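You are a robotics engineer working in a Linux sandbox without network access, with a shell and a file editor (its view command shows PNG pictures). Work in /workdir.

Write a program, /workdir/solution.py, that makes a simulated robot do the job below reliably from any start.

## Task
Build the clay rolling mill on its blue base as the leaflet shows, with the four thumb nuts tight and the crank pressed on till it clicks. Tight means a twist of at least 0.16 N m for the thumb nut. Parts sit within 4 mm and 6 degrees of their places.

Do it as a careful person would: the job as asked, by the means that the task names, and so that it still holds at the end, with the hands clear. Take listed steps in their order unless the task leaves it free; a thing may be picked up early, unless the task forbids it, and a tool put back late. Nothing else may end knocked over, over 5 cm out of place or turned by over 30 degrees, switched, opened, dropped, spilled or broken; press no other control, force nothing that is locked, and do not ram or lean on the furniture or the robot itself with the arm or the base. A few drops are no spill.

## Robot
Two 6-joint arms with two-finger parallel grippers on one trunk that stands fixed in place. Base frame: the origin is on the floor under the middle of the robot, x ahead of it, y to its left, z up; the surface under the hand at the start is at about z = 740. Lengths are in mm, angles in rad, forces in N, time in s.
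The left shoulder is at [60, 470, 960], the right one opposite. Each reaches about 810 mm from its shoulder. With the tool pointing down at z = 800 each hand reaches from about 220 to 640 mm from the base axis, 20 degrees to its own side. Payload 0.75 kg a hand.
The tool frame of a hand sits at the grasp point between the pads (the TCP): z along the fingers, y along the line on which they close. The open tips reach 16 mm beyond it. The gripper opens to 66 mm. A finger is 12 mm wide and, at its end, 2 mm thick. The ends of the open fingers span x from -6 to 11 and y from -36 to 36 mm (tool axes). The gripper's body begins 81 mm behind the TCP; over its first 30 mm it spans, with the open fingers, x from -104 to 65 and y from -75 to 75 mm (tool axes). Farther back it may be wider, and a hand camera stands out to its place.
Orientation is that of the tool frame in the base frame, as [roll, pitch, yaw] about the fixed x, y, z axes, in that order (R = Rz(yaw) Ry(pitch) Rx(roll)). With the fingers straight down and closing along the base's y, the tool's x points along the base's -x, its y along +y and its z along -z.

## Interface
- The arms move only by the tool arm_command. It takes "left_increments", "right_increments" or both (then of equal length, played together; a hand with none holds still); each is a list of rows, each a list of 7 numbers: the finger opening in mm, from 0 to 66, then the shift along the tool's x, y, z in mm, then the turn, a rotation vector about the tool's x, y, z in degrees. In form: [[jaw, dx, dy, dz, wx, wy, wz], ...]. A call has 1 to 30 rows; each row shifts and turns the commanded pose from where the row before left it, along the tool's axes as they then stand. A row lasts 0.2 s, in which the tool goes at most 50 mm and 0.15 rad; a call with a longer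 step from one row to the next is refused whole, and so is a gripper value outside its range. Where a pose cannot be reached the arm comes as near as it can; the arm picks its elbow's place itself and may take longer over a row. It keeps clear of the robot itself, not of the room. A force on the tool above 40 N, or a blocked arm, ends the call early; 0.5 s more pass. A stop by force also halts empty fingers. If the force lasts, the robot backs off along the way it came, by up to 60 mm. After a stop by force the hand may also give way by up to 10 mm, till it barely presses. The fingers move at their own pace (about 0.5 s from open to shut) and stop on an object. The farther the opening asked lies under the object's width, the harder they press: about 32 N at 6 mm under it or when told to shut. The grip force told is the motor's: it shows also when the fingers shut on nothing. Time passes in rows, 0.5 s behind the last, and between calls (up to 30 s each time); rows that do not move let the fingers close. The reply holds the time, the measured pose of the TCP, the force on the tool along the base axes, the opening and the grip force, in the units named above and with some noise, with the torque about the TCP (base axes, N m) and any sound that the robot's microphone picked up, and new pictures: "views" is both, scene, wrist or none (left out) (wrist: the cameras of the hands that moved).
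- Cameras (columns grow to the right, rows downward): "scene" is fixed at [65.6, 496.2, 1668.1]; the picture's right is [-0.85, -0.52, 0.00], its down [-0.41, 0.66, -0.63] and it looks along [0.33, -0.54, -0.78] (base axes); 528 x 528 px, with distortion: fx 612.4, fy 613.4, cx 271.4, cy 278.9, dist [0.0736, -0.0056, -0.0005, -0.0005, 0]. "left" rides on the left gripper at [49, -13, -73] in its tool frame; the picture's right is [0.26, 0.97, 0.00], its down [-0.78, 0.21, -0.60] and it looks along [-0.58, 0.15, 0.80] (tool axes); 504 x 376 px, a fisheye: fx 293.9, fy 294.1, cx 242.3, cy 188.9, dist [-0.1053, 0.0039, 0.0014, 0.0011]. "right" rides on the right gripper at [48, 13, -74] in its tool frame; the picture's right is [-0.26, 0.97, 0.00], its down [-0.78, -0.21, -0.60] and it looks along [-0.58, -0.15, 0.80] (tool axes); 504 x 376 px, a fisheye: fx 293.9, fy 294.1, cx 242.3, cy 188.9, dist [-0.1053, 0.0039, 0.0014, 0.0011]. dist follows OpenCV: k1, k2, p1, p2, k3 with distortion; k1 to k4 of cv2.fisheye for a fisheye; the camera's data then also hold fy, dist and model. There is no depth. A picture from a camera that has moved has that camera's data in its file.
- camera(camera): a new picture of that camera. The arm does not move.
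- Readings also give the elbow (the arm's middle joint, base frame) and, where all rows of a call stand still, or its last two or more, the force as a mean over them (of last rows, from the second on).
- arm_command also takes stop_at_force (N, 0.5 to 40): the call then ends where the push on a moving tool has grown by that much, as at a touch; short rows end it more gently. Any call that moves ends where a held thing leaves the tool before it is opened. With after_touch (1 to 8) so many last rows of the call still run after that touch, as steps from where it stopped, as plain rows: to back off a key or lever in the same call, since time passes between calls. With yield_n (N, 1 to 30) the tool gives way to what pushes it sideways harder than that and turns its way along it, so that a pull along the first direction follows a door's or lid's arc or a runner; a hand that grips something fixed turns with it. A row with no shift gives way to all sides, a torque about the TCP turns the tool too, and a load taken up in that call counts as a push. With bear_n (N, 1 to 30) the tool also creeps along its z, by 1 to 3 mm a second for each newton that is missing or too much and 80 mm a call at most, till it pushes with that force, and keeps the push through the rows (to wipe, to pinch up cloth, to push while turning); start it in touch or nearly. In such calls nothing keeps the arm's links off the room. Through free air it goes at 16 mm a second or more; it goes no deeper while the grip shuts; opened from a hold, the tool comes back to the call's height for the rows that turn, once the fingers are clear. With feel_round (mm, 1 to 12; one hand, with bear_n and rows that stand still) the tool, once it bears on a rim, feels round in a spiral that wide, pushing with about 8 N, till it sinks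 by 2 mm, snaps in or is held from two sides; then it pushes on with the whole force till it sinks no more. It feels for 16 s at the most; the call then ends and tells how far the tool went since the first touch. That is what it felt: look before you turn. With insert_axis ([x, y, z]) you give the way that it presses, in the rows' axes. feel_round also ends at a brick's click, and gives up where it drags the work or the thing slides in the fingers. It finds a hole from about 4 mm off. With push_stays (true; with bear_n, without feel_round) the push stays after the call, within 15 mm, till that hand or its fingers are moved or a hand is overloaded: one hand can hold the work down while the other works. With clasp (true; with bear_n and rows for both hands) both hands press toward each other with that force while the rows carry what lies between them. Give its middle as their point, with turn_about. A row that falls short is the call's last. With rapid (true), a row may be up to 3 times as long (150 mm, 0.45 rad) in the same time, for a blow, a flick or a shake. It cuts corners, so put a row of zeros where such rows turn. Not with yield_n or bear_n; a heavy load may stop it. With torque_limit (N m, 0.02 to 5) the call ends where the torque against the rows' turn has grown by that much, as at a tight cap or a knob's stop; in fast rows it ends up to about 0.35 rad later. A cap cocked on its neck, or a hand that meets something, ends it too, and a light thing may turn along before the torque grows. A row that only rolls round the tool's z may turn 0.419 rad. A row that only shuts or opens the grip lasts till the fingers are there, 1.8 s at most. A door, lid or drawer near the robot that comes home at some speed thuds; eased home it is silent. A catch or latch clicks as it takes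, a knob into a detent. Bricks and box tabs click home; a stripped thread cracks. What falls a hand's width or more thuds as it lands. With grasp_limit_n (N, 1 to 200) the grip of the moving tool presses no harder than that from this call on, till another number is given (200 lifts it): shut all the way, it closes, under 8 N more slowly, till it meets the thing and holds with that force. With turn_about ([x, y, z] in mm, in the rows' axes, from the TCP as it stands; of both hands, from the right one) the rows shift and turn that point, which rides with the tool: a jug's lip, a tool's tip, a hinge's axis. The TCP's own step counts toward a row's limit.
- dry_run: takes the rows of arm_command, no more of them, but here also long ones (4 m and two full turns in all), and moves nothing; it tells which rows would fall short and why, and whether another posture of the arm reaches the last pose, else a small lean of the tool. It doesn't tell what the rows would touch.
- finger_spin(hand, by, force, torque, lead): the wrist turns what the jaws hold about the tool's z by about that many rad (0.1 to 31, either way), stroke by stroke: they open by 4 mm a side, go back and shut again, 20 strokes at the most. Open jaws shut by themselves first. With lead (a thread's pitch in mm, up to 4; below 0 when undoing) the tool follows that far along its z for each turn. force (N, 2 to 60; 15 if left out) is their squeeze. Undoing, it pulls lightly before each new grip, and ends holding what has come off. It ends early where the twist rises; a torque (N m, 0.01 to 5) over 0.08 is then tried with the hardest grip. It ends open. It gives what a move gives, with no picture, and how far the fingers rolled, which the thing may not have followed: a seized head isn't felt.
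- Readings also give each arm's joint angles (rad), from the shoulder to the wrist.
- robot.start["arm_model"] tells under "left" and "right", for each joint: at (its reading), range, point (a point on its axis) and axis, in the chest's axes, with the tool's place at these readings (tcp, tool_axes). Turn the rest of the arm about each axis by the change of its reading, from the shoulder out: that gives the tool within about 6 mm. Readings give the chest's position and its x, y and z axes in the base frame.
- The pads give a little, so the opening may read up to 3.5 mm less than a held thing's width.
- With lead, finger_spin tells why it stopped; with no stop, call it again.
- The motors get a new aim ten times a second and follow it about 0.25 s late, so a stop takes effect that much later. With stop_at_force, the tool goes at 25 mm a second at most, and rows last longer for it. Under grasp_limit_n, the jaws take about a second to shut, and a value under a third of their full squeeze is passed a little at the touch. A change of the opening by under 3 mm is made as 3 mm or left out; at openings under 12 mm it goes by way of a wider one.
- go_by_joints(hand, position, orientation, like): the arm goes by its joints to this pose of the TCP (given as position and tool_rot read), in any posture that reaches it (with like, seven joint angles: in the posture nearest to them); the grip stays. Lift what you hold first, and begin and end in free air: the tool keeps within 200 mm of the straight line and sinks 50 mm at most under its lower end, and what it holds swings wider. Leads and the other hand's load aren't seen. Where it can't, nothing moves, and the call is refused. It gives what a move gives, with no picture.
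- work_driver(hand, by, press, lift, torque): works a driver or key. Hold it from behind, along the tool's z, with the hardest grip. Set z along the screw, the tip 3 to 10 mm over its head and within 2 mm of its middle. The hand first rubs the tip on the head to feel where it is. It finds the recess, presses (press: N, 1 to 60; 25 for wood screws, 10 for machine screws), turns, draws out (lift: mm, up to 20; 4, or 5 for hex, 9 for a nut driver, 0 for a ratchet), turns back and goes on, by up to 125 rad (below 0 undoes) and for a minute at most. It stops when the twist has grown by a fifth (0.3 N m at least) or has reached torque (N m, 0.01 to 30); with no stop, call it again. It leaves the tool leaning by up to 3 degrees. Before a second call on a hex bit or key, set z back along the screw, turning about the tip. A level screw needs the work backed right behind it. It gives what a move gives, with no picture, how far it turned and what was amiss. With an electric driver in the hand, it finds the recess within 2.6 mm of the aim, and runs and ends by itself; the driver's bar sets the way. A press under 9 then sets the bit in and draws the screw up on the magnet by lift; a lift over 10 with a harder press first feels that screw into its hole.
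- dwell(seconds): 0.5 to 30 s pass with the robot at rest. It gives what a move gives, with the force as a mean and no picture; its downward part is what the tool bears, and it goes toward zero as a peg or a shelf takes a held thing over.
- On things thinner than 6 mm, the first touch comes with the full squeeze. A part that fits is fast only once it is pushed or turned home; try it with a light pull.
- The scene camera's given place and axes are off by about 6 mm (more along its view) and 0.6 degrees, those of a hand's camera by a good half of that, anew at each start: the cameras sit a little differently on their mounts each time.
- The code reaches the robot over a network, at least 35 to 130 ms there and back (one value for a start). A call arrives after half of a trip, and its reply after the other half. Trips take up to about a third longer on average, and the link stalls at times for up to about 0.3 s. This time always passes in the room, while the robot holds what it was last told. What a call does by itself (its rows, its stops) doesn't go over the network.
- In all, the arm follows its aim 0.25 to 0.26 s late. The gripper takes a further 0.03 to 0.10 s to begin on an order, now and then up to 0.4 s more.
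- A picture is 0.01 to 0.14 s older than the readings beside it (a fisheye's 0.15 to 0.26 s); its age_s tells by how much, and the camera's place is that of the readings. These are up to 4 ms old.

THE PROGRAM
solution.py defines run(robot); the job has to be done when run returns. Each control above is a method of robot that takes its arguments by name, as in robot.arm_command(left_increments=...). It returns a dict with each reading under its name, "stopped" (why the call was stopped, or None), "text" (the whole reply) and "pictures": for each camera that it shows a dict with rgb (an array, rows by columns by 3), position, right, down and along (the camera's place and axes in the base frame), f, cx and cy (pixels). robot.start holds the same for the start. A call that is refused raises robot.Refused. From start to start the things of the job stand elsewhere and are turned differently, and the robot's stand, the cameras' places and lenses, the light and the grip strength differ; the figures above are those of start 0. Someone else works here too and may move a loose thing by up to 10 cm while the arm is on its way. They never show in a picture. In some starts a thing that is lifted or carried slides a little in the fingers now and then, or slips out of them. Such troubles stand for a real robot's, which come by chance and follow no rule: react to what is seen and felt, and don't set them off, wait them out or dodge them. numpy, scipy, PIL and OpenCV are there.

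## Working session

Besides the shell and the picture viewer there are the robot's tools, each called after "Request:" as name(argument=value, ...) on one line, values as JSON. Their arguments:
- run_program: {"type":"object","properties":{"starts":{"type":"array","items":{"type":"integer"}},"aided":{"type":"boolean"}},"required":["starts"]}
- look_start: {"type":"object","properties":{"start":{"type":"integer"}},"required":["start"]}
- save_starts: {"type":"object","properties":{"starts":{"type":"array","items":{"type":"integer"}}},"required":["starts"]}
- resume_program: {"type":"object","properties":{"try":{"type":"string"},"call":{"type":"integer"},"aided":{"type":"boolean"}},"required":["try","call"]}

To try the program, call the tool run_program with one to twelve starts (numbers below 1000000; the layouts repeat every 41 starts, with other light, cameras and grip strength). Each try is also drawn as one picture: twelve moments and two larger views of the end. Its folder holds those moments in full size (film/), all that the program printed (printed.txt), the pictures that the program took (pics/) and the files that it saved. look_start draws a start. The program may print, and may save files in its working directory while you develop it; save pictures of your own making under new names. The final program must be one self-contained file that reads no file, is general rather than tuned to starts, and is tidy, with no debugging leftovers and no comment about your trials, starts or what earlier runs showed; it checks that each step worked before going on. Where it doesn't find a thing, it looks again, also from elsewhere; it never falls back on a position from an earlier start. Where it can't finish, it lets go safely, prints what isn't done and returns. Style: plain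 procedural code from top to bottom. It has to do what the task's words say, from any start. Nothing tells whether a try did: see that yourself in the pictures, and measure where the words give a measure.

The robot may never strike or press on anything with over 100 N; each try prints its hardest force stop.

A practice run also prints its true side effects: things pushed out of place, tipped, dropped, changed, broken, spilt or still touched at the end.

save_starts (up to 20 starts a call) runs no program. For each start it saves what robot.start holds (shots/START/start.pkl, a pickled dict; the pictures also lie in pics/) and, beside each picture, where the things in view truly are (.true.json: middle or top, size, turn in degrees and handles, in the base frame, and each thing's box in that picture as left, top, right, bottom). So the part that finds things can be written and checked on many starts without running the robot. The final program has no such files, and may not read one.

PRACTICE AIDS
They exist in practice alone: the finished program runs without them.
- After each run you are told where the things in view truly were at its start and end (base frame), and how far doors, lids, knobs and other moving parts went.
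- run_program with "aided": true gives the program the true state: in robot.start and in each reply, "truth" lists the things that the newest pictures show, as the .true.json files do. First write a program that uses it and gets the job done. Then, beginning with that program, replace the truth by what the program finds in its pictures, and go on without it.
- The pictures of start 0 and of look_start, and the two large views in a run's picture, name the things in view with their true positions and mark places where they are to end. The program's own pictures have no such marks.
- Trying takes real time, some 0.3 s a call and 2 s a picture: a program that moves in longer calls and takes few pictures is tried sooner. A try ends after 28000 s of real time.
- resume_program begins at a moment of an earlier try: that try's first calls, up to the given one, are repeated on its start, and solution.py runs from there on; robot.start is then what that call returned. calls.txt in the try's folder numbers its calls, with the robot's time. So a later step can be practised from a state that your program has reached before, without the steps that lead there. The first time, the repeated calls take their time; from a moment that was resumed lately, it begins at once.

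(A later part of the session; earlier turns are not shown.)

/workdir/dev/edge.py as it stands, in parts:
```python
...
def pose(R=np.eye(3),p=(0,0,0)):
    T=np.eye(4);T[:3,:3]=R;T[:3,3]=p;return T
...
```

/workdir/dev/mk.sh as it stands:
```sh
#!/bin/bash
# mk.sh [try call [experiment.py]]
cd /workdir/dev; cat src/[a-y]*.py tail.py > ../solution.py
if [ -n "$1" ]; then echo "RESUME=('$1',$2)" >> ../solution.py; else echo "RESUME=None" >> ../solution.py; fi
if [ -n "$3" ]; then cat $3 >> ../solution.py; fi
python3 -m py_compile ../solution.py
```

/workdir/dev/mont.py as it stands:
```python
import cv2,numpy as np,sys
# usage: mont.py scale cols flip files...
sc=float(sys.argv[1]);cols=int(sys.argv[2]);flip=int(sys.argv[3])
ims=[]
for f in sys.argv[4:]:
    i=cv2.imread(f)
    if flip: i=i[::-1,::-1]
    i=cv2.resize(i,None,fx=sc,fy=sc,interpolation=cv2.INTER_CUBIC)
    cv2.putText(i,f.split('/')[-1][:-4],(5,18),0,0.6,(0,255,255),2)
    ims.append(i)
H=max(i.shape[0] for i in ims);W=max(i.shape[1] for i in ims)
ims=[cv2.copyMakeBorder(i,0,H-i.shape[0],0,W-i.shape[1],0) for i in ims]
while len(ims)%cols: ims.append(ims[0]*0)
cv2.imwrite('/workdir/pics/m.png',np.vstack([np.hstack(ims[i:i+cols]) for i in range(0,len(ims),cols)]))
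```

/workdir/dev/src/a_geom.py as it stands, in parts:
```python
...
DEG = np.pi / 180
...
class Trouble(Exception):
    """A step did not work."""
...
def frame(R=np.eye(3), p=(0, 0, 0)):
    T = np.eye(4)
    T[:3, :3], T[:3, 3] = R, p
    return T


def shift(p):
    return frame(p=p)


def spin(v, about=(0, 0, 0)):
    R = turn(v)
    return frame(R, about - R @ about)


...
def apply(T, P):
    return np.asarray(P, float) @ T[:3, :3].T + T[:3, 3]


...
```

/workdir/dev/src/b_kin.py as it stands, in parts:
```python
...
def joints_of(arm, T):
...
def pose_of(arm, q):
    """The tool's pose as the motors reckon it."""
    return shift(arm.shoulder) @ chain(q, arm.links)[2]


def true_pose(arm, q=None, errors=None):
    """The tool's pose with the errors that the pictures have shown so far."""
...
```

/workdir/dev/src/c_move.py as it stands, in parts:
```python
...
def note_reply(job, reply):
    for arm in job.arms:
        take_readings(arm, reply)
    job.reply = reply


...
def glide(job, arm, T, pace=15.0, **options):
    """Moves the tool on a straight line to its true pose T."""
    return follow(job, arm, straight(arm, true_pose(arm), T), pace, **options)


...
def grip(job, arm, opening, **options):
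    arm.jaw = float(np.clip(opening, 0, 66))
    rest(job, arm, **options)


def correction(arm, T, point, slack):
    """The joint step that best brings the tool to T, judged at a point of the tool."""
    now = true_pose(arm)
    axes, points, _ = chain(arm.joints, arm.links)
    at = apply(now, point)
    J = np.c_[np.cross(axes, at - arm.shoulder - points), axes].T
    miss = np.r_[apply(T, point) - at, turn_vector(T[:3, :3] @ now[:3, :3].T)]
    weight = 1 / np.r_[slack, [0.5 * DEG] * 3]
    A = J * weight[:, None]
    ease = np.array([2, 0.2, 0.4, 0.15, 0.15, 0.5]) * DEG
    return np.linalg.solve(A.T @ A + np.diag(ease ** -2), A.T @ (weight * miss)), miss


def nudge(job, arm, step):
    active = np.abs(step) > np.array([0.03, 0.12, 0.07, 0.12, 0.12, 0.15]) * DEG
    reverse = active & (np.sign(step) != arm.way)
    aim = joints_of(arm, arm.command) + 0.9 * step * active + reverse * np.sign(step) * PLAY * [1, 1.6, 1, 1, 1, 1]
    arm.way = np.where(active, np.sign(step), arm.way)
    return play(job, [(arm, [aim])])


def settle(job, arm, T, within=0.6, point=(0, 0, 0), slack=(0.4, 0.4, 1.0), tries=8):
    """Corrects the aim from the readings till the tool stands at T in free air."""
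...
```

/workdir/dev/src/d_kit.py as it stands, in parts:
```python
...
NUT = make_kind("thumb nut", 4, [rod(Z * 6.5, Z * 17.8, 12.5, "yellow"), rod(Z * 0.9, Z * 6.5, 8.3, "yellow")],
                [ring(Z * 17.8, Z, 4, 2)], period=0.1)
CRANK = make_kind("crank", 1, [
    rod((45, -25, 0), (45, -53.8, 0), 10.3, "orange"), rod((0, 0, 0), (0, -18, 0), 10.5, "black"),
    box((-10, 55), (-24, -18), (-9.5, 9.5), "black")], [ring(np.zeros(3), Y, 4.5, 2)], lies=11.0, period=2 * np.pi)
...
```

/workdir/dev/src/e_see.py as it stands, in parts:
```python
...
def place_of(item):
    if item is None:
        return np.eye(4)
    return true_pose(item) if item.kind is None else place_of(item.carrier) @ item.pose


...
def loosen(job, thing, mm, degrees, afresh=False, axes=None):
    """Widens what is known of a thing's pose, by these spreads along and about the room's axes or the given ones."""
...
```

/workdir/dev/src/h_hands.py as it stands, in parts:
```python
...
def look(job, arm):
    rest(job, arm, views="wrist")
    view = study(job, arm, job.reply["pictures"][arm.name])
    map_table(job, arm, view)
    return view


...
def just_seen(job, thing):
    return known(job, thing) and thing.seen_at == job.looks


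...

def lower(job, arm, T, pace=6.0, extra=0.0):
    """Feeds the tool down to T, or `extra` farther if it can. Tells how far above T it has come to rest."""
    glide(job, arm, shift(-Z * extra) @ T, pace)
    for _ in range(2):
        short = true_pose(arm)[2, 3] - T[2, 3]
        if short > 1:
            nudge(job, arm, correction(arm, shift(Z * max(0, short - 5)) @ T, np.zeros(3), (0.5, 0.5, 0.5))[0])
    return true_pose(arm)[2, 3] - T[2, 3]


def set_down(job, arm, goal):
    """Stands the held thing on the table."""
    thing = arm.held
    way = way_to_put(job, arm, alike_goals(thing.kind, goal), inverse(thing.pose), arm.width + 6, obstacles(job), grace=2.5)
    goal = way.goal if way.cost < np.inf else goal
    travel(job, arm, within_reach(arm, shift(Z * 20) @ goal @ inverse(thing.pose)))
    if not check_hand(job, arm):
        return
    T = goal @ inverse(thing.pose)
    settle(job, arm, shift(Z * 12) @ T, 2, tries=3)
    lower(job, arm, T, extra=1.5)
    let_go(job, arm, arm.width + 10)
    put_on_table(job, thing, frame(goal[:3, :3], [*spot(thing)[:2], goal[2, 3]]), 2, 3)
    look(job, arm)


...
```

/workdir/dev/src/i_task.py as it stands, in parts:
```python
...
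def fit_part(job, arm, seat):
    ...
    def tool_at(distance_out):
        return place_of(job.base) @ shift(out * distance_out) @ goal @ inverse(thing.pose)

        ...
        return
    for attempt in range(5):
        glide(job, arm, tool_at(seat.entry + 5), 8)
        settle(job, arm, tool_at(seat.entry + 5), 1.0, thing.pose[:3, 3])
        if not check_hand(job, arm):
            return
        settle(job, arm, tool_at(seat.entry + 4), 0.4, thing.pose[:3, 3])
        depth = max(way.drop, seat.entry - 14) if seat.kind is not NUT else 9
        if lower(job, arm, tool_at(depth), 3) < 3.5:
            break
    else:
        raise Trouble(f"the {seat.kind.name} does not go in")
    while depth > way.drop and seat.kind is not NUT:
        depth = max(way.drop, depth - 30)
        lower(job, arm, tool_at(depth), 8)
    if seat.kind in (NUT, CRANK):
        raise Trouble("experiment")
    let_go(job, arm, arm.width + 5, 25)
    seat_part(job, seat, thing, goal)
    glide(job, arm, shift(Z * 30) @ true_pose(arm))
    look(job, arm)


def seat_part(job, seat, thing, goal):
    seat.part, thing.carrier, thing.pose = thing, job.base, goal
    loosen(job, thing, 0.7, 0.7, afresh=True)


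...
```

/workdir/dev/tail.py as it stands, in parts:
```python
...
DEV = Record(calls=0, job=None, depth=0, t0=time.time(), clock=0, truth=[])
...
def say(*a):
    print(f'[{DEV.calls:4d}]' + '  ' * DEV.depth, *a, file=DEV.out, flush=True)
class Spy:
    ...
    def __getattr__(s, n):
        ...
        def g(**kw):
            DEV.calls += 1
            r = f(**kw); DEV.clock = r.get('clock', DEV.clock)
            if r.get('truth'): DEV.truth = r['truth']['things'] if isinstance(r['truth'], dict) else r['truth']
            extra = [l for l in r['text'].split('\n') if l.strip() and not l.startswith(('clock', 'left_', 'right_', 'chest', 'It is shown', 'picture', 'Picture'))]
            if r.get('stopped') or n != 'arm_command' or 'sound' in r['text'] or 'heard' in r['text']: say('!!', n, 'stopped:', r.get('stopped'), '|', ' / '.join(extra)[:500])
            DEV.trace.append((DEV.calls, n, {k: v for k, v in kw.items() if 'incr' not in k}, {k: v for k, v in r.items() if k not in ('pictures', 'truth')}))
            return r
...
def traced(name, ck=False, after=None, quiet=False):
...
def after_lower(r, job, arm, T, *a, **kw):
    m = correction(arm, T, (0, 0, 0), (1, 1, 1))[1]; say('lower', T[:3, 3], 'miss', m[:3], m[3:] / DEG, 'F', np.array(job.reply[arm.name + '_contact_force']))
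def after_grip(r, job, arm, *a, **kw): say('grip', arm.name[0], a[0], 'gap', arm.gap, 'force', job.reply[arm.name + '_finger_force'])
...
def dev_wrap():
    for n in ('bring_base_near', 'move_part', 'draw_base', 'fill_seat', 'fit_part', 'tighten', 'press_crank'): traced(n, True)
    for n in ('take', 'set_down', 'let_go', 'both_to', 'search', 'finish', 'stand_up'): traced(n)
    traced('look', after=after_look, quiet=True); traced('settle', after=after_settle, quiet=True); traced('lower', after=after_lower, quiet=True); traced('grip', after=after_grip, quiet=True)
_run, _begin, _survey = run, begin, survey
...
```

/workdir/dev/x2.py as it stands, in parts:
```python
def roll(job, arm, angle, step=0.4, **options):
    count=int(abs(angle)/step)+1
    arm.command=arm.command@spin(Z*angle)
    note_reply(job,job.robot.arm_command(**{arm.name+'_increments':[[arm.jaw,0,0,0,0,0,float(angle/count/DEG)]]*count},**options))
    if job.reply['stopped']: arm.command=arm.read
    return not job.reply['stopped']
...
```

```bash
cd /workdir
cat dev/off.py dev/dims2.py; ls runs
```

```text
import glob,pickle,sys,time,json
exec(''.join(open(f).read() for f in sorted(glob.glob('/workdir/dev/src/[a-y]*.py'))))
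np.set_printoptions(suppress=True,linewidth=170,precision=2)
NAMES={'rolling mill base':BASE,'bearing block':BEARING,'spacer block':SPACER,'cap block':CAP,'idle roller':IDLER,'drive roller':DRIVER,'feed board':BOARD,'thumb nut':NUT,'hand crank':CRANK,'roller rest':REST}
def tpose(t):
    k=NAMES[t['name']];c=np.array(t['centre']);y=t['yaw']*DEG
    if k in(IDLER,DRIVER): return frame(turn(Z*(y+np.pi)),c)@shift([0,10*(k is DRIVER),0])
    if k is CRANK: return frame(turn(Z*y),c)@shift([-22.5,27,0])
    return frame(turn(Z*(y+np.pi/2)),[c[0],c[1],740])
def alltruth(log):
    T={}
    for r in log:
        tr=r.get('truth',[]);tr=tr['things'] if isinstance(tr,dict) else tr
        for t in tr:
            if t['name'] in NAMES: T[(t['name'],round(t['centre'][0]/4),round(t['centre'][1]/4))]=t
    return [(NAMES[t['name']],tpose(t)) for t in T.values()]
def newjob(start):
    job=Record(arms=[make_arm(start,h) for h in('left','right')],things=[],count=0,doubt=np.diag(np.tile(ARM_SPREAD,2)**2),looks=0,robot=None,leaflet=(720,0),base=None,watched=np.zeros(len(GRID)),bare=np.zeros(len(GRID)))
    for a in job.arms: a.mount=find_mount(a,start['pictures'][a.name])
    return job
def overlay(job,view,arm,sc=1.25,things=None):
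    im=cv2.resize((255*(view.lens['rgb'][:,:,::-1]/255.)**.75).astype(np.uint8),None,fx=sc,fy=sc,interpolation=cv2.INTER_CUBIC)
    cam=inverse(true_pose(arm)@arm.mount);sc_=[(t,cam@place_of(t)) for t in job.things]
    for t,C in sc_:
        e=outline(t.kind,inverse(C)[:3,3]);e=e[in_sight(view,t.kind,C,e[:,:3],[(o.kind,inverse(D)) for o,D in sc_ if o is not t])]
        if len(e):
            for q in project(view.lens,apply(C,e[:,:3])): cv2.circle(im,tuple(np.round(((q+.5)*sc-.5)*4).astype(int)),3,(255,0,255) if t.seen_at==job.looks else (0,255,255),-1,cv2.LINE_AA,2)
    return im

def topview(job,sc=.55,extra=None,title=''):
    im=np.zeros((65,121,3),np.uint8);im[...]=(255*job.bare/np.maximum(job.watched,1)).reshape(65,121,1)*.7;im[(job.watched==0).reshape(65,121)]=(80,0,0)
    im=cv2.resize(im[::-1,::-1],None,fx=10*sc,fy=10*sc,interpolation=cv2.INTER_NEAREST)
    f=lambda P:np.c_[(605-P[:,1])*sc,(795-P[:,0])*sc]
    col=dict(blue=(200,90,0),green=(0,160,0),red=(0,0,220),orange=(0,120,255),yellow=(0,220,230),wood=(90,150,200),black=(30,30,30),white=(255,255,255))
    for t in sorted(job.things,key=lambda t:-t.kind.radius*(t.kind in(BASE,REST))):
        for s,r in zip(t.kind.solids,t.kind.rims): cv2.fillConvexPoly(im,cv2.convexHull(f(apply(place_of(t),r)).astype(np.int32)),col.get(s.colour,(90,60,120)))
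    if extra is not None:
        for p in f(extra).astype(int): cv2.circle(im,tuple(p),1,(255,0,255),-1)
    cv2.putText(im,title,(5,15),0,.5,(0,255,255));return im
ALLKINDS={k.name:k for k in KINDS+[REST]}
class Up(pickle.Unpickler):
    def persistent_load(s,i): return None if i=='robot' else ALLKINDS[i]
def snap(f):
    job,name,pic,truth=Up(open(f,'rb')).load();return job,job.arms[name=='right'],pic,truth
def ck(f): return Up(open(f,'rb')).load()
# joint fit of shape parameters: per picture, free camera pose + free planar poses of table things
from off import *
import copy
def mkbase(p):
    z0,z1,hx,hy,sx,sy,r,top,px,pw,pl=p;PO=[(-pw,-pl),(pw,-pl),(pw,pl),(-pw,pl)]
    return [box((-hx,hx),(-hy,hy),(z0,z1),'blue')]+[rod((s*sx,t*sy,z1),(s*sx,t*sy,top),r) for s in PAIR for t in PAIR],[line((s*px+a[0],a[1],z1),(s*px+b[0],b[1],z1)) for s in PAIR for a,b in zip(PO,PO[1:]+PO)]
def mkblock(p):
    a,b,h,hx,r=p;return [box((-a,a),(-b,b),(0,h))],[ring(np.array([s*hx,0,h]),Z,r,2) for s in PAIR]
def mknut(p): return [rod(Z*p[0],Z*p[1],p[2]),rod(Z*0,Z*p[0],p[3])],[ring(Z*p[1],Z,p[4],2)]
def mkroll(p): return [rod((0,-p[0],0),(0,p[0],0),p[1]),rod((0,-p[2],0),(0,p[3],0),p[4])],[]
def mkboard(p):
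    a,b,z0,z1,fx,fy,ri,z2=p;return [box((-a,a),(-b,b),(z0,z1)),box((-fx,fx),(-fy,fy),(0,z0)),box((-a,a),(-b,-ri),(z1,z2)),box((-a,a),(ri,b),(z1,z2))],[]
def mkcrank(p):
    hx,h0,h1,hr,u,ur,x0,x1,y1,zz,br=p;return [rod((hx,-h0,0),(hx,-h1,0),hr),rod((0,0,0),(0,-u,0),ur),box((x0,x1),(-y1,-u),(-zz,zz))],[ring(np.zeros(3),Y,br,2)]
M={'base':(mkbase,[2,16,75,90,27,66.3,3.8,123,45,10.6,30.7]),'bearing block':(mkblock,[39,10,30,27,4.3]),'spacer':(mkblock,[39,10,37,27,4.3]),'cap':(mkblock,[39,10,30,27,4.3]),'thumb nut':(mknut,[6.5,17.8,12.5,7.5,3.7]),
 'idle roller':(mkroll,[54.5,16,78,78,3.8]),'drive roller':(mkroll,[54.5,16,98,78,3.8]),'feed board':(mkboard,[26,52,49,54,9.5,29.5,44.3,70]),'crank':(mkcrank,[45,25,53.8,10.3,18,10.5,-10,55,24,9.5,4.5])}
off={};n=0
for k,(f,p) in M.items(): off[k]=n;n+=len(p)
P=np.concatenate([p for f,p in M.values()]).astype(float);P0=P.copy()
def kind_of(name,P):
    f,p=M[name];so,ma=f(P[off[name]:off[name]+len(p)]);return Record(solids=so,edges=np.vstack([edges_of(s) for s in so]+ma))
data=[]
for f in sorted(glob.glob('/workdir/runs/'+sys.argv[1]+'/s*.pkl'))[::int(sys.argv[2])]:
    job,arm,pic,tr=snap(f);view=study(job,arm,pic)
    fs=[[t,r.C.copy(),r.others] for t,r in view.fits if r.range<300]
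    if len(fs)>=2: data.append((view,inverse(true_pose(arm)@arm.mount),fs))
print(len(data))
# shape derivative by nearest edge point
from scipy.spatial import cKDTree
def deriv(name,P,eye,E):
    out=np.zeros((len(E),3,len(P)))
    for i in range(len(M[name][1])):
        Q=P.copy();Q[off[name]+i]+=0.02;E2=outline(kind_of(name,Q),eye)
        if len(E2)==len(E): out[:,:,off[name]+i]=(E2[:,:3]-E[:,:3])/0.02
    return out
for it in range(5):
    W0=np.full(n,1/9);W0[[off['base']+2,off['base']+3]+[off[k] for k in('bearing block','spacer','cap')]+[off[k]+1 for k in('idle roller','drive roller','feed board')]]=1e6
    H=np.diag(W0);g=-(P-P0)*W0;keep=[];rs=[]
    for view,cam,fs in data:
        m=6+6*len(fs);A=[];r=[]
        for j,(t,C,oth) in enumerate(fs):
            k=kind_of(t.kind.name,P);eye=inverse(C)[:3,3];E=outline(k,eye);D=deriv(t.kind.name,P,eye,E);v=in_sight(view,k,C,E[:,:3],oth);E,D=E[v],D[v]
            if len(E)<5: continue
            uv,nr,J=edge_points(view,C,E);o,w=find_edges(view,uv,nr,3);w=np.sqrt(w/(1+o**2))
            a=np.zeros((len(E),n+m));a[:,:n]=np.einsum('ni,nij->nj',J[:,:3],D);a[:,n+6+6*j:n+12+6*j]=J;A.append(a*w[:,None]);r.append(o*w);rs+=list(o[w>.4])
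            if t.carrier is None and t.kind not in(IDLER,DRIVER,CRANK):
                # on the common table plane: z and tilt of thing in (table frame + 3 free plane params)
                W=inverse(cam)@C;a=np.zeros((3,n+m));a[0,n+6+6*j+2]=1;a[0,n:n+3]=[-1,-(W[0,3]-400)/100,-W[1,3]/100]
                R=W[:3,:3];a[1:,n+9+6*j:n+12+6*j]=R[:2]*50;a[1,n+2]=-.5;a[2,n+1]=.5
                A.append(a*20);r.append(20*np.r_[740-W[2,3],50*R[1,2],-50*R[0,2]])
        A=np.vstack(A);r=np.concatenate(r);N=A.T@A;b=A.T@r;N[n:,n:]+=np.diag(np.r_[[1e-3]*6,np.tile([.01,.01,.01,10,10,10],len(fs))])
        S=np.linalg.solve(N[n:,n:],np.c_[N[n:,:n],b[n:]]);H+=N[:n,:n]-N[:n,n:]@S[:,:n];g+=b[:n]-N[:n,n:]@S[:,n];keep.append(S)
    d=np.linalg.solve(H,g);P+=d
    for (view,cam,fs),S in zip(data,keep):
        x=S[:,n]-S[:,:n]@d
        for j,f in enumerate(fs): f[1]=f[1]@from_step(x[6+6*j:12+6*j])
    print(it,np.sqrt(np.mean(np.square(rs))))
for k,(f,p) in M.items(): print(k,P[off[k]:off[k]+len(p)].round(1),'was',p)
002_start1
004_start4
005_start4
006_start4
007_start17
007_start4
007_start8
008_start4
009_start8
010_start20
011_start20
012_start20
013_start20
014_start1
014_start13
014_start2
014_start21
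014_start3
014_start7
015_start0
015_start3
016_start0
016_start3
017_start3
018_start3
019_start3
```

```bash
cd /workdir/dev && export OMP_NUM_THREADS=1 && timeout 500 python3 dims2.py '01[5-8]_*' 1 2>&1 | tail -12; cd ..; python3 dev/mont.py 1 2 0 runs/018_start3/v0449.jpg runs/018_start3/v0451.jpg
```

```text
2 0.5469989492698346
3 0.536028451440145
4 0.5410915315661462
base [  2.4  15.6  75.   90.   27.1  66.3   3.8 122.9  44.9  10.7  30.9] was [2, 16, 75, 90, 27, 66.3, 3.8, 123, 45, 10.6, 30.7]
bearing block [39.   9.9 29.4 27.2  4.9] was [39, 10, 30, 27, 4.3]
spacer [39.  10.  35.7 27.1  4.6] was [39, 10, 37, 27, 4.3]
cap [39.  10.  28.9 27.1  4.3] was [39, 10, 30, 27, 4.3]
thumb nut [ 5.4 16.8 12.5  8.4  4. ] was [6.5, 17.8, 12.5, 7.5, 3.7]
idle roller [53.5 16.  76.1 76.6  4.1] was [54.5, 16, 78, 78, 3.8]
drive roller [54.3 16.  97.8 77.1  4.9] was [54.5, 16, 98, 78, 3.8]
feed board [25.9 52.  49.1 54.1  9.  29.9 44.3 69.6] was [26, 52, 49, 54, 9.5, 29.5, 44.3, 70]
crank [47.5 23.8 52.5 10.2 15.8 10.3 -9.5 56.  22.7  9.3  4.5] was [45, 25, 53.8, 10.3, 18, 10.5, -10, 55, 24, 9.5, 4.5]
```

View /workdir/pics/m.png

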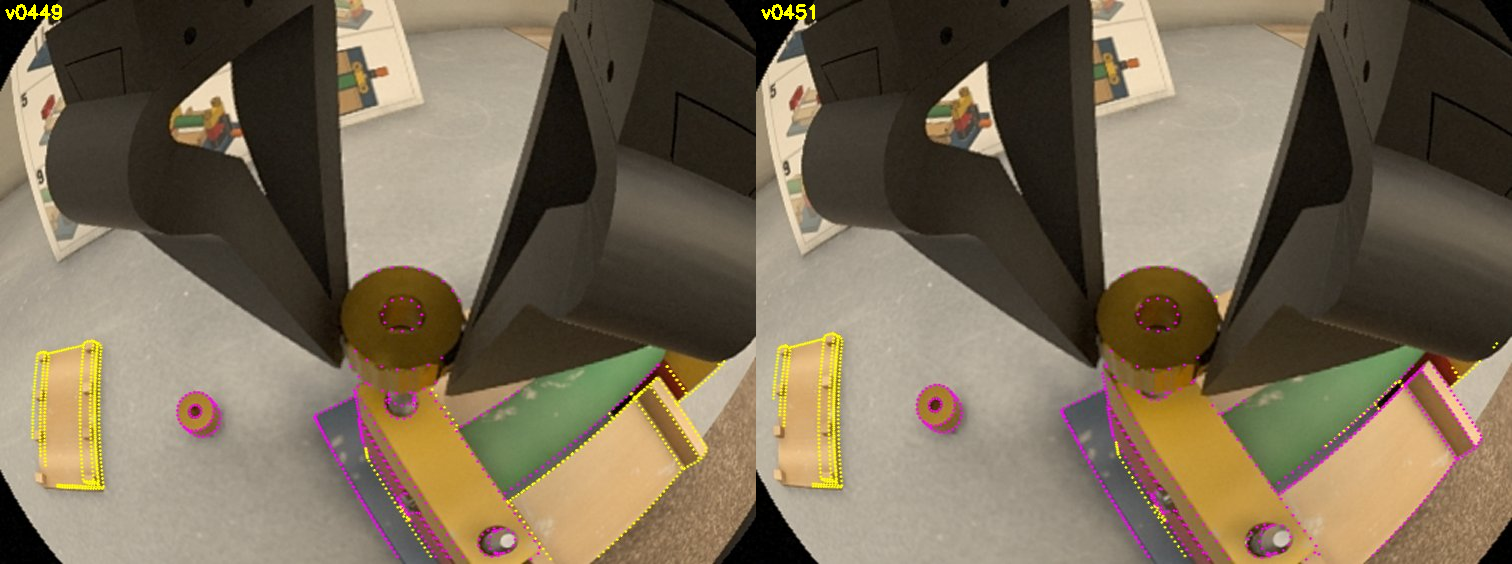

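```bash
cd /workdir/dev && python3 - <<'E'
import re
def sub(f,a,b):
    s=open(f).read(); assert a in s,(f,a); open(f,'w').write(s.replace(a,b,1))
sub('src/c_move.py','''def correction(''','''def roll(job, arm, to, step=0.4, **options):
    """Turns the last joint alone, to this angle. Tells whether it got there."""
    angle = to - joints_of(arm, arm.command)[5]
    count = int(abs(angle) / step) + 1
    rows = [[arm.jaw, 0, 0, 0, 0, 0, float(angle / count / DEG)]] * count
    note_reply(job, job.robot.arm_command(**{arm.name + "_increments": rows}, **options))
    arm.command = arm.read if job.reply["stopped"] else arm.command @ spin(Z * angle)
    return not job.reply["stopped"]


def correction(''')
s=open('src/h_hands.py').read()
a=s.index('def lower(');b=s.index('def set_down(')
s=s[:a]+'''def feed(job, arm, T, pace=6.0, extra=0.0, out=Z):
    """Feeds the tool against the direction `out` to T, or `extra` farther if it can. Tells how far it falls short."""
    glide(job, arm, shift(-out * extra) @ T, pace)
    for _ in range(2):
        short = out @ (true_pose(arm) - T)[:3, 3]
        if short > 1:
            nudge(job, arm, correction(arm, shift(out * max(0, short - 5)) @ T, np.zeros(3), (0.5, 0.5, 0.5))[0])
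    return out @ (true_pose(arm) - T)[:3, 3]


'''+s[b:]
s=s.replace('lower(job, arm, T, extra','feed(job, arm, T, extra')
open('src/h_hands.py','w').write(s)
s=open('src/i_task.py').read()
s=s.replace('''        if lower(job, arm, tool_at(depth), 3) < 3.5:''','''        if feed(job, arm, tool_at(depth), 3, out=place_of(job.base)[:3, :3] @ out) < 3.5:''').replace('        lower(job, arm, tool_at(depth), 8)','        feed(job, arm, tool_at(depth), 8)')
s=s.replace('''    if seat.kind in (NUT, CRANK):
        raise Trouble("experiment")
''','''    if seat.kind is CRANK:
        raise Trouble("experiment")
    if seat.kind is NUT:
        tighten(job, arm, seat)
        glide(job, arm, shift(Z * 40) @ true_pose(arm))
        return
''')
s=s.replace('''def seat_part(''','''ROLL_END, PITCH, TIGHT = 2.8, 1.25, 0.3


def draw_tight(job, arm):
    """Turns a nut on in small steps. Tells whether the twist has come to TIGHT."""
    twists = [0]
    while len(twists) < 12 and arm.joints[5] < ROLL_END + 0.1:
        roll(job, arm, joints_of(arm, arm.command)[5] + 3 * DEG)
        twists.append(job.reply[arm.name + "_torque"][2])
        if min(twists[-2:]) > TIGHT - 0.05 and max(twists[-2:]) > TIGHT:
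            return True
    return False


def tighten(job, arm, seat):
    """Runs the nut that the fingers hold on its stud down the thread, stroke by stroke, and draws it tight."""
    nut, height = arm.held, 7.0
    for stroke in range(16):
        before = arm.joints[5]
        met = not roll(job, arm, ROLL_END, 0.4 if height > 2.2 else 0.2, torque_limit=0.12)
        tight = met and draw_tight(job, arm)
        height -= PITCH * (arm.joints[5] - before) / (2 * np.pi)
        grip(job, arm, 37)
        arm.command = pose_of(arm, np.r_[joints_of(arm, arm.command)[:5], arm.joints[5]])
        arm.held = None
        seat_part(job, seat, nut, shift(Z * max(height, 0)) @ seat.pose)
        loosen(job, nut, (0, 0, 1.5), 0)
        if not tight:
            roll(job, arm, -ROLL_END)
        look(job, arm)
        height = nut.pose[2, 3] - seat.pose[2, 3]
        say('nut height', round(height, 1), just_seen(job, nut), 'tight', tight, [t['centre'] for t in DEV.truth if 'nut' in t['name'] and t['centre'][2] > 800])
        if tight:
            return
        T = frame(true_pose(arm)[:3, :3], apply(place_of(job.base) @ seat.pose, Z * (height + 21.5)))
        settle(job, arm, T, 1.2, slack=(0.5, 0.5, 0.8), tries=3)
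        grip(job, arm, 0)
    raise Trouble("a thumb nut does not come tight")


def seat_part(''')
open('src/i_task.py','w').write(s)
s=open('tail.py').read()
s=s.replace("traced('lower', after","traced('feed', after").replace("say('lower'","say('feed'")
s=s.replace("    for n in ('take',","    traced('roll', after=lambda r, job, arm, *a, **kw: say('roll', r, round(arm.joints[5] / DEG, 1), 'tz', job.reply[arm.name + '_torque'][2]), quiet=True)\n    for n in ('take',")
s=s.replace("' / '.join(extra)[:500]","' / '.join(l for l in extra if not l.startswith(('stopped', 'left joints', 'right joints')))[:300]").replace("r.get('stopped'), '|'","str(r.get('stopped'))[:90], '|'")
open('tail.py','w').write(s)
E
./mk.sh 017_start3 434; grep -n "CHECKPOINT" ../runs/017_start3/out.txt | tail -3
```

```text
22:[ 413]   CHECKPOINT fit_part clock 612 real 264
33:[ 434] CHECKPOINT fill_seat clock 638 real 284
43:[ 447]   CHECKPOINT fit_part clock 658 real 295
```

Request:
resume_program(try="017_start3", call=434, aided=true)

```text
start 3: the program ran to its end; ended at 1178 s after 345 calls; force stops 0; side effects: sr crank is still touched; picture: runs/020_start3/film.png
truly, at the start (base frame, mm): bearing block middle [343.0, 196.0, 755.0], turned 79.0 degrees; bearing block middle [502.0, -350.0, 755.0], turned -118.0 degrees; spacer block middle [343.0, 381.0, 758.0], turned 32.0 degrees; spacer block middle [315.0, -320.0, 758.0], turned -13.0 degrees; cap block middle [595.0, 278.0, 755.0], turned -174.0 degrees; cap block middle [613.0, -50.0, 755.0], turned -168.0 degrees; idle roller middle [447.0, 323.0, 762.0], turned 168.0 degrees; drive roller middle [513.0, 298.0, 762.0], turned 167.0 degrees; feed board middle [508.0, -138.0, 775.0], turned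 -62.0 degrees; feed board middle [543.0, -276.0, 775.0], turned 0.0 degrees; thumb nut middle [310.0, -31.0, 749.0], turned -45.0 degrees; thumb nut middle [342.0, 281.0, 749.0], turned -83.0 degrees; thumb nut middle [396.0, -181.0, 749.0], turned 81.0 degrees; thumb nut middle [400.0, -82.0, 749.0], turned 127.0 degrees; hand crank middle [399.0, -293.0, 751.0], turned -24.0 degrees; rolling mill base middle [470.0, 50.0, 803.0], turned -90.0 degrees
truly, at the end (base frame, mm): bearing block middle [335.0, 107.0, 771.0], turned 91.0 degrees; bearing block middle [337.0, -25.0, 771.0], turned 91.0 degrees; spacer block middle [335.0, 108.0, 804.0], turned 91.0 degrees; spacer block middle [338.0, -25.0, 804.0], turned -89.0 degrees; cap block middle [335.0, 107.0, 838.0], turned 91.0 degrees; cap block middle [338.0, -25.0, 838.0], turned 92.0 degrees; idle roller middle [336.0, 41.0, 785.0], turned -179.0 degrees; drive roller middle [336.0, 33.0, 823.0], turned -177.0 degrees; feed board middle [380.0, 42.0, 782.0], turned -89.0 degrees; feed board middle [290.0, 40.0, 782.0], turned 91.0 degrees; thumb nut middle [307.0, 107.0, 862.0], turned -52.0 degrees; thumb nut middle [361.0, 108.0, 862.0], turned -74.0 degrees; thumb nut middle [310.0, -25.0, 862.0], turned 83.0 degrees; thumb nut middle [364.0, -24.0, 862.0], turned 45.0 degrees; hand crank middle [360.0, -74.0, 822.0], turned 1.0 degrees; rolling mill base middle [336.0, 42.0, 803.0], turned -89.0 degrees
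Not finished: experiment
```

```bash
cd /workdir && grep -v "look\|grip\|settle True" runs/020_start3/out.txt | cut -c1-200 | head -150
```

```text
[ 434] CHECKPOINT bring_base_near clock 0 real 26
[ 434] bring_base_near
[ 434] fill_seat seat:bearing block[ 0.  66.2 16. ]
[ 434] fill_seat seat:bearing block[  0.  -66.2  16. ]
[ 434] fill_seat seat:idle roller[ 0.  0. 46.]
[ 434] fill_seat seat:feed board[45.  0.  8.]
[ 434] fill_seat seat:feed board[-45.   0.   8.]
[ 434] fill_seat seat:spacer[ 0.  66.2 46. ]
[ 434] fill_seat seat:spacer[  0.  -66.2  46. ]
[ 434] fill_seat seat:drive roller[ 0.  0. 83.]
[ 434] fill_seat seat:cap[ 0.  66.2 83. ]
[ 434] fill_seat seat:cap[  0.  -66.2  83. ]
[ 434] CHECKPOINT fill_seat clock 0 real 27
[ 434] fill_seat seat:thumb nut[ 27.   66.2 113. ]
[ 434]   take thumb nut#71@[344. 283. 740.] way(left c0.2 lean0 at[ 0.   0.  20.5] jaw39)
[ 449]   take -> True
[ 449]   CHECKPOINT fit_part clock 659 real 38
[ 449]   fit_part left seat:thumb nut[ 27.   66.2 113. ]
[ 456]     feed [362.7 108.9 880.8] miss [ 0.3 -0.4 -0. ] [ 0.3  0.1 -0.1] F [ 3.5 -2.5 10.1]
[ 456]     CHECKPOINT tighten clock 670 real 46
[ 456]     tighten left seat:thumb nut[ 27.   66.2 113. ]
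[ 457]       roll True 160.1 tz 0.0
[ 459]       roll True -159.9 tz -0.05
[ 460]       nut height 8.5 True tight False [[361.0, 108.0, 869.0]]
[ 465]       roll True 160.2 tz 0.06
[ 467]       roll True -160.0 tz -0.01
[ 468]       nut height 7.5 True tight False [[361.0, 108.0, 868.0]]
[ 472]       roll True 159.5 tz 0.05
[ 474]       roll True -159.9 tz 0.07
[ 475]       nut height 6.4 True tight False [[361.0, 108.0, 866.0]]
[ 478]       roll True 159.3 tz 0.09
[ 480]       roll True -159.9 tz 0.03
[ 481]       nut height 5.5 True tight False [[361.0, 108.0, 865.0]]
[ 484]       roll True 159.6 tz 0.02
[ 486]       roll True -159.8 tz -0.04
[ 487]       nut height 4.5 True tight False [[361.0, 108.0, 864.0]]
[ 490]       roll True 159.5 tz -0.05
[ 492]       roll True -159.7 tz 0.02
[ 493]       nut height 3.2 True tight False [[361.0, 108.0, 863.0]]
[ 497]       roll True 159.3 tz 0.11
[ 499]       roll True -160.1 tz 0.02
[ 500]       nut height 1.9 True tight False [[361.0, 108.0, 862.0]]
[ 505]         !! arm_command stopped: stopped in row 6 (left hand): the torque grew by the amount asked; the commanded pose is n | 
[ 505]       roll False -107.1 tz -0.07
[ 506]       roll True -106.2 tz 0.3
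[ 507]       roll True -103.4 tz 0.37
[ 509]       nut height 1.5 True tight True [[361.0, 108.0, 862.0]]
[ 510] CHECKPOINT fill_seat clock 764 real 131
[ 510] fill_seat seat:thumb nut[-27.   66.2 113. ]
[ 510]   take thumb nut#70@[441. 199. 740.] way(left c0.3 lean0 at[ 0.   0.  20.5] jaw39)
[ 522]   take -> True
[ 522]   CHECKPOINT fit_part clock 780 real 140
[ 522]   fit_part left seat:thumb nut[-27.   66.2 113. ]
[ 539]     feed [309.9 106.8 881.1] miss [ 0.8 -0.5  0.5] [-0.  -0.1 -0.1] F [-9.9 13.3  0.8]
[ 539]     CHECKPOINT tighten clock 799 real 153
[ 539]     tighten left seat:thumb nut[-27.   66.2 113. ]
[ 540]       roll True 159.8 tz 0.05
[ 542]       roll True -159.3 tz -0.04
[ 543]       nut height 8.3 True tight False [[307.0, 107.0, 869.0], [361.0, 108.0, 862.0]]
[ 548]       roll True 160.3 tz 0.12
[ 550]       roll True -159.6 tz 0.0
[ 551]       nut height 7.7 True tight False [[307.0, 107.0, 868.0], [361.0, 108.0, 862.0]]
[ 555]       roll True 159.8 tz 0.05
[ 557]       roll True -159.8 tz 0.0
[ 558]       nut height 6.3 True tight False [[307.0, 107.0, 867.0], [361.0, 108.0, 862.0]]
[ 562]       roll True 160.1 tz 0.1
[ 564]       roll True -159.2 tz -0.03
[ 565]       nut height 5.1 True tight False [[307.0, 107.0, 866.0], [361.0, 108.0, 862.0]]
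[ 567]       roll True 159.8 tz 0.06
[ 569]       roll True -159.5 tz 0.03
[ 570]       nut height 4.4 True tight False [[307.0, 107.0, 864.0], [361.0, 108.0, 862.0]]
[ 573]       roll True 160.0 tz 0.09
[ 575]       roll True -159.6 tz 0.0
[ 576]       nut height 3.3 True tight False [[307.0, 107.0, 863.0], [361.0, 108.0, 862.0]]
[ 580]       roll True 160.0 tz 0.01
[ 582]       roll True -160.0 tz 0.07
[ 583]       nut height 2.1 True tight False [[307.0, 107.0, 862.0], [361.0, 108.0, 862.0]]
[ 587]         !! arm_command stopped: stopped in row 11 (left hand): the torque grew by the amount asked; the commanded pose is  | 
[ 587]       roll False -47.9 tz -0.32
[ 588]       roll True -47.7 tz 0.25
[ 589]       roll True -44.8 tz 0.36
[ 590]       roll True -42.0 tz 0.36
[ 592]       nut height 1.7 True tight True [[307.0, 107.0, 862.0], [361.0, 108.0, 862.0]]
[ 593] CHECKPOINT fill_seat clock 895 real 234
[ 593] fill_seat seat:thumb nut[ 27.  -66.2 113. ]
[ 593]   take thumb nut#94@[402. -82. 740.] way(right c1.4 lean0 at[ 0.   0.  20.5] jaw39)
[ 607]   take -> True
[ 607]   CHECKPOINT fit_part clock 915 real 245
[ 607]   fit_part right seat:thumb nut[ 27.  -66.2 113. ]
[ 625]     feed [365.9 -23.4 880.6] miss [ 0.8 -0.1  0.4] [-0.  -0.  -0.2] F [4.8 4.2 8.8]
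[ 625]     CHECKPOINT tighten clock 934 real 258
[ 625]     tighten right seat:thumb nut[ 27.  -66.2 113. ]
[ 626]       roll True 159.6 tz 0.02
[ 628]       roll True -159.8 tz -0.05
[ 629]       nut height 9.1 True tight False [[307.0, 107.0, 862.0], [361.0, 108.0, 862.0], [364.0, -24.0, 869.0]]
[ 633]       roll True 159.7 tz 0.04
[ 635]       roll True -159.9 tz 0.02
[ 636]       nut height 8.4 True tight False [[307.0, 107.0, 862.0], [361.0, 108.0, 862.0], [364.0, -24.0, 868.0]]
[ 640]       roll True 159.3 tz 0.05
[ 642]       roll True -159.7 tz -0.07
[ 643]       nut height 7.0 True tight False [[307.0, 107.0, 862.0], [361.0, 108.0, 862.0], [364.0, -24.0, 867.0]]
[ 646]       roll True 159.8 tz 0.01
[ 648]       roll True -159.7 tz -0.07
[ 649]       nut height 5.9 True tight False [[307.0, 107.0, 862.0], [361.0, 108.0, 862.0], [364.0, -24.0, 866.0]]
[ 651]       roll True 160.0 tz 0.0
[ 653]       roll True -159.4 tz 0.01
[ 654]       nut height 4.6 True tight False [[307.0, 107.0, 862.0], [361.0, 108.0, 862.0], [364.0, -24.0, 865.0]]
[ 656]       roll True 159.7 tz 0.02
[ 658]       roll True -159.7 tz -0.11
[ 659]       nut height 3.8 True tight False [[307.0, 107.0, 862.0], [361.0, 108.0, 862.0], [364.0, -24.0, 863.0]]
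[ 662]       roll True 160.3 tz 0.07
[ 664]       roll True -159.6 tz -0.06
[ 665]       nut height 2.7 True tight False [[307.0, 107.0, 862.0], [361.0, 108.0, 862.0], [364.0, -24.0, 862.0]]
[ 670]         !! arm_command stopped: stopped in row 7 (right hand): the torque grew by the amount asked; the commanded pose is  | 
[ 670]       roll False -34.9 tz -0.29
[ 671]       roll True -34.5 tz 0.28
[ 672]       roll True -31.7 tz 0.37
[ 674]       nut height 1.3 True tight True [[307.0, 107.0, 862.0], [361.0, 108.0, 862.0], [364.0, -24.0, 862.0]]
[ 675] CHECKPOINT fill_seat clock 1028 real 336
[ 675] fill_seat seat:thumb nut[-27.  -66.2 113. ]
[ 675]   take thumb nut#95@[ 397. -183.  740.] way(right c0.3 lean0 at[ 0.   0.  20.5] jaw39)
[ 688]   take -> True
[ 688]   CHECKPOINT fit_part clock 1044 real 344
[ 688]   fit_part right seat:thumb nut[-27.  -66.2 113. ]
[ 696]     feed [311.9 -24.5 881.6] miss [ 0.6  0.1 -0.8] [-0.1  0.2  0.1] F [3.1 3.7 5.2]
[ 696]     CHECKPOINT tighten clock 1055 real 353
[ 696]     tighten right seat:thumb nut[-27.  -66.2 113. ]
[ 697]       roll True 160.1 tz 0.04
[ 699]       roll True -159.6 tz -0.07
[ 700]       nut height 8.7 True tight False [[307.0, 107.0, 862.0], [361.0, 108.0, 862.0], [310.0, -25.0, 869.0], [364.0, -24.0, 862.0]]
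[ 703]       roll True 159.7 tz 0.09
[ 705]       roll True -159.4 tz 0.02
[ 706]       nut height 8.1 True tight False [[307.0, 107.0, 862.0], [361.0, 108.0, 862.0], [310.0, -25.0, 868.0], [364.0, -24.0, 862.0]]
[ 709]       roll True 159.8 tz 0.04
[ 711]       roll True -160.0 tz 0.01
[ 712]       nut height 6.8 True tight False [[307.0, 107.0, 862.0], [361.0, 108.0, 862.0], [310.0, -25.0, 867.0], [364.0, -24.0, 862.0]]
[ 715]       roll True 159.8 tz 0.04
[ 717]       roll True -159.5 tz -0.01
[ 718]       nut height 5.8 True tight False [[307.0, 107.0, 862.0], [361.0, 108.0, 862.0], [310.0, -25.0, 865.0], [364.0, -24.0, 862.0]]
[ 723]       roll True 159.9 tz 0.05
[ 725]       roll True -159.3 tz -0.03
[ 726]       nut height 4.7 True tight False [[307.0, 107.0, 862.0], [361.0, 108.0, 862.0], [310.0, -25.0, 864.0], [364.0, -24.0, 862.0]]
[ 729]       roll True 159.8 tz 0.0
[ 731]       roll True -159.4 tz -0.06
[ 732]       nut height 3.8 True tight False [[307.0, 107.0, 862.0], [361.0, 108.0, 862.0], [310.0, -25.0, 863.0], [364.0, -24.0, 862.0]]
[ 735]       roll True 160.2 tz -0.01
[ 737]       roll True -159.8 tz -0.01
[ 738]       nut height 3.0 True tight False [[307.0, 107.0, 862.0], [361.0, 108.0, 862.0], [310.0, -25.0, 862.0], [364.0, -24.0, 862.0]]
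[ 741]         !! arm_command stopped: stopped in row 6 (right hand): the torque grew by the amount asked; the commanded pose is  | 
[ 741]       roll False -63.1 tz -0.34
```

```bash
cd /workdir && sed -n '/\[ 522\]   fit_part/,/\[ 539\]     CHECK/p' runs/020_start3/out.txt | cut -c1-200; sed -n '/\[ 741\]       roll/,$p' runs/020_start3/out.txt | cut -c1-200; ls runs/020_start3/v07[4-9]*
```

```text
[ 522]   fit_part left seat:thumb nut[-27.   66.2 113. ]
[ 524]     look l gap24.8 bas65:1.0/1.0/s1.5 dri76:0.9/1.0/s0.4 fee103:0.6/0.9/s1.0 spa67:0.8/0.9/s3.2 cap68:1.0/1.0/s1.5 cap78:0.7/1.0/s2.5 thu70:0.9/1.0/s1.2 HELD  [ 1.1 -0.1 19.1]
[ 528]     settle True [ 0.3 -0.7  1.2] [-0.3  0.4 -0. ] F [-5.5  9.3 -1.3]
[ 529]     look l gap24.8 bas65:1.0/0.9/s1.6 dri76:0.9/0.9/s0.8 fee103:0.7/1.0/s1.1 spa67:0.9/1.0/s3.0 cap68:1.0/1.0/s1.0 cap78:0.7/0.9/s2.0 thu70:1.0/1.0/s0.6 HELD  [ 1.2 -0.1 18.9]
[ 537]     settle True [-0.2  0.4 -0.6] [-0.   0.4 -0.1] F [ 0.5 -0.5  1.9]
[ 539]     feed [309.9 106.8 881.1] miss [ 0.8 -0.5  0.5] [-0.  -0.1 -0.1] F [-9.9 13.3  0.8]
[ 539]     CHECKPOINT tighten clock 799 real 153
[ 741]       roll False -63.1 tz -0.34
[ 742]       roll True -62.5 tz 0.23
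[ 743]       roll True -59.2 tz 0.15
[ 744]       roll True -56.8 tz 0.19
[ 745]       roll True -53.7 tz 0.24
[ 746]       roll True -51.2 tz 0.34
[ 747]       roll True -47.5 tz 0.3
[ 748]       grip r 37 gap 37.1 force 0.0
[ 749]       look r gap37.1 bas65:0.8/0.9/s1.7 dri76:0.9/0.9/s1.2 fee103:0.7/1.0/s1.6 spa101:0.9/1.0/s2.5 cap68:1.0/1.0/s3.3 cap78:1.0/1.0/s2.5 bea107:0.8/1.0/s1.5 thu70:0.9/0.8/s1.3 thu94:1.0/1.0/s1.
[ 749]       nut height 1.9 True tight True [[307.0, 107.0, 862.0], [361.0, 108.0, 862.0], [310.0, -25.0, 862.0], [364.0, -24.0, 862.0]]
[ 750] CHECKPOINT fill_seat clock 1145 real 420
[ 750] fill_seat seat:crank[  0. -90.  83.]
[ 750]   take crank#102@[ 390. -261.  751.] way(right c1.4 lean0 at[ 26. -21.   9.] jaw20)
[ 752]     look r gap20.1 cra102:1.0/0.8/s0.7
[ 754]     look r gap20.1 cra102:1.0/0.8/s1.5
[ 756]     settle True [-0.2 -0.6  1.8] [-1.  -0.1  0.2] F [ 2.7  1.3 -6.8]
[ 761]     settle True [-0.2 -0.1  0.3] [-1.3 -0.1  0.4] F [ 8.5  5.6 -7.4]
[ 762]     grip r 0 gap 6.8 force 29.2
[ 764]     look r gap6.8 cra102:1.0/0.7/s2.6 HELD  [27.1 20.2 10.2]
[ 764]   take -> True
[ 764]   CHECKPOINT fit_part clock 1163 real 429
[ 764]   fit_part right seat:crank[  0. -90.  83.]
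[ 766]     look r gap6.8 bas65:0.9/1.0/s0.9 spa101:0.9/1.0/s2.7 cap68:1.0/0.9/s2.3 bea107:0.9/1.0/s1.6 cra102:1.0/0.7/s0.9 HELD  [27.1 20.2 10.4]
[ 769]     settle True [0.5 0.4 1.6] [-0.1 -0.2  0.2] F [4.4 4.8 3.4]
[ 770]     look r gap6.8 spa101:0.9/1.0/s2.5 cap68:1.0/0.9/s1.1 bea107:0.9/0.9/s1.6 cra102:1.0/0.7/s0.4 HELD  [27.1 20.1 10.3]
[ 777]     settle True [-0.  -0.3  0.6] [-0.2 -0.2 -0.1] F [ -9.5 -13.5   0.3]
[ 779]     feed [366.6 -68.4 831.3] miss [ 0.  -2.2  0.5] [-0.2  0.1 -0. ] F [ -9.1 -16.5  -1.2]
[ 779] END clock 1178 real 439
runs/020_start3/v0749.jpg
runs/020_start3/v0752.jpg
runs/020_start3/v0754.jpg
runs/020_start3/v0764.jpg
runs/020_start3/v0766.jpg
runs/020_start3/v0770.jpg
```

```bash
cd /workdir && python3 dev/mont.py 1 2 0 runs/020_start3/v0754.jpg runs/020_start3/v0764.jpg runs/020_start3/v0766.jpg runs/020_start3/v0770.jpg
```

```text
(no output)
```

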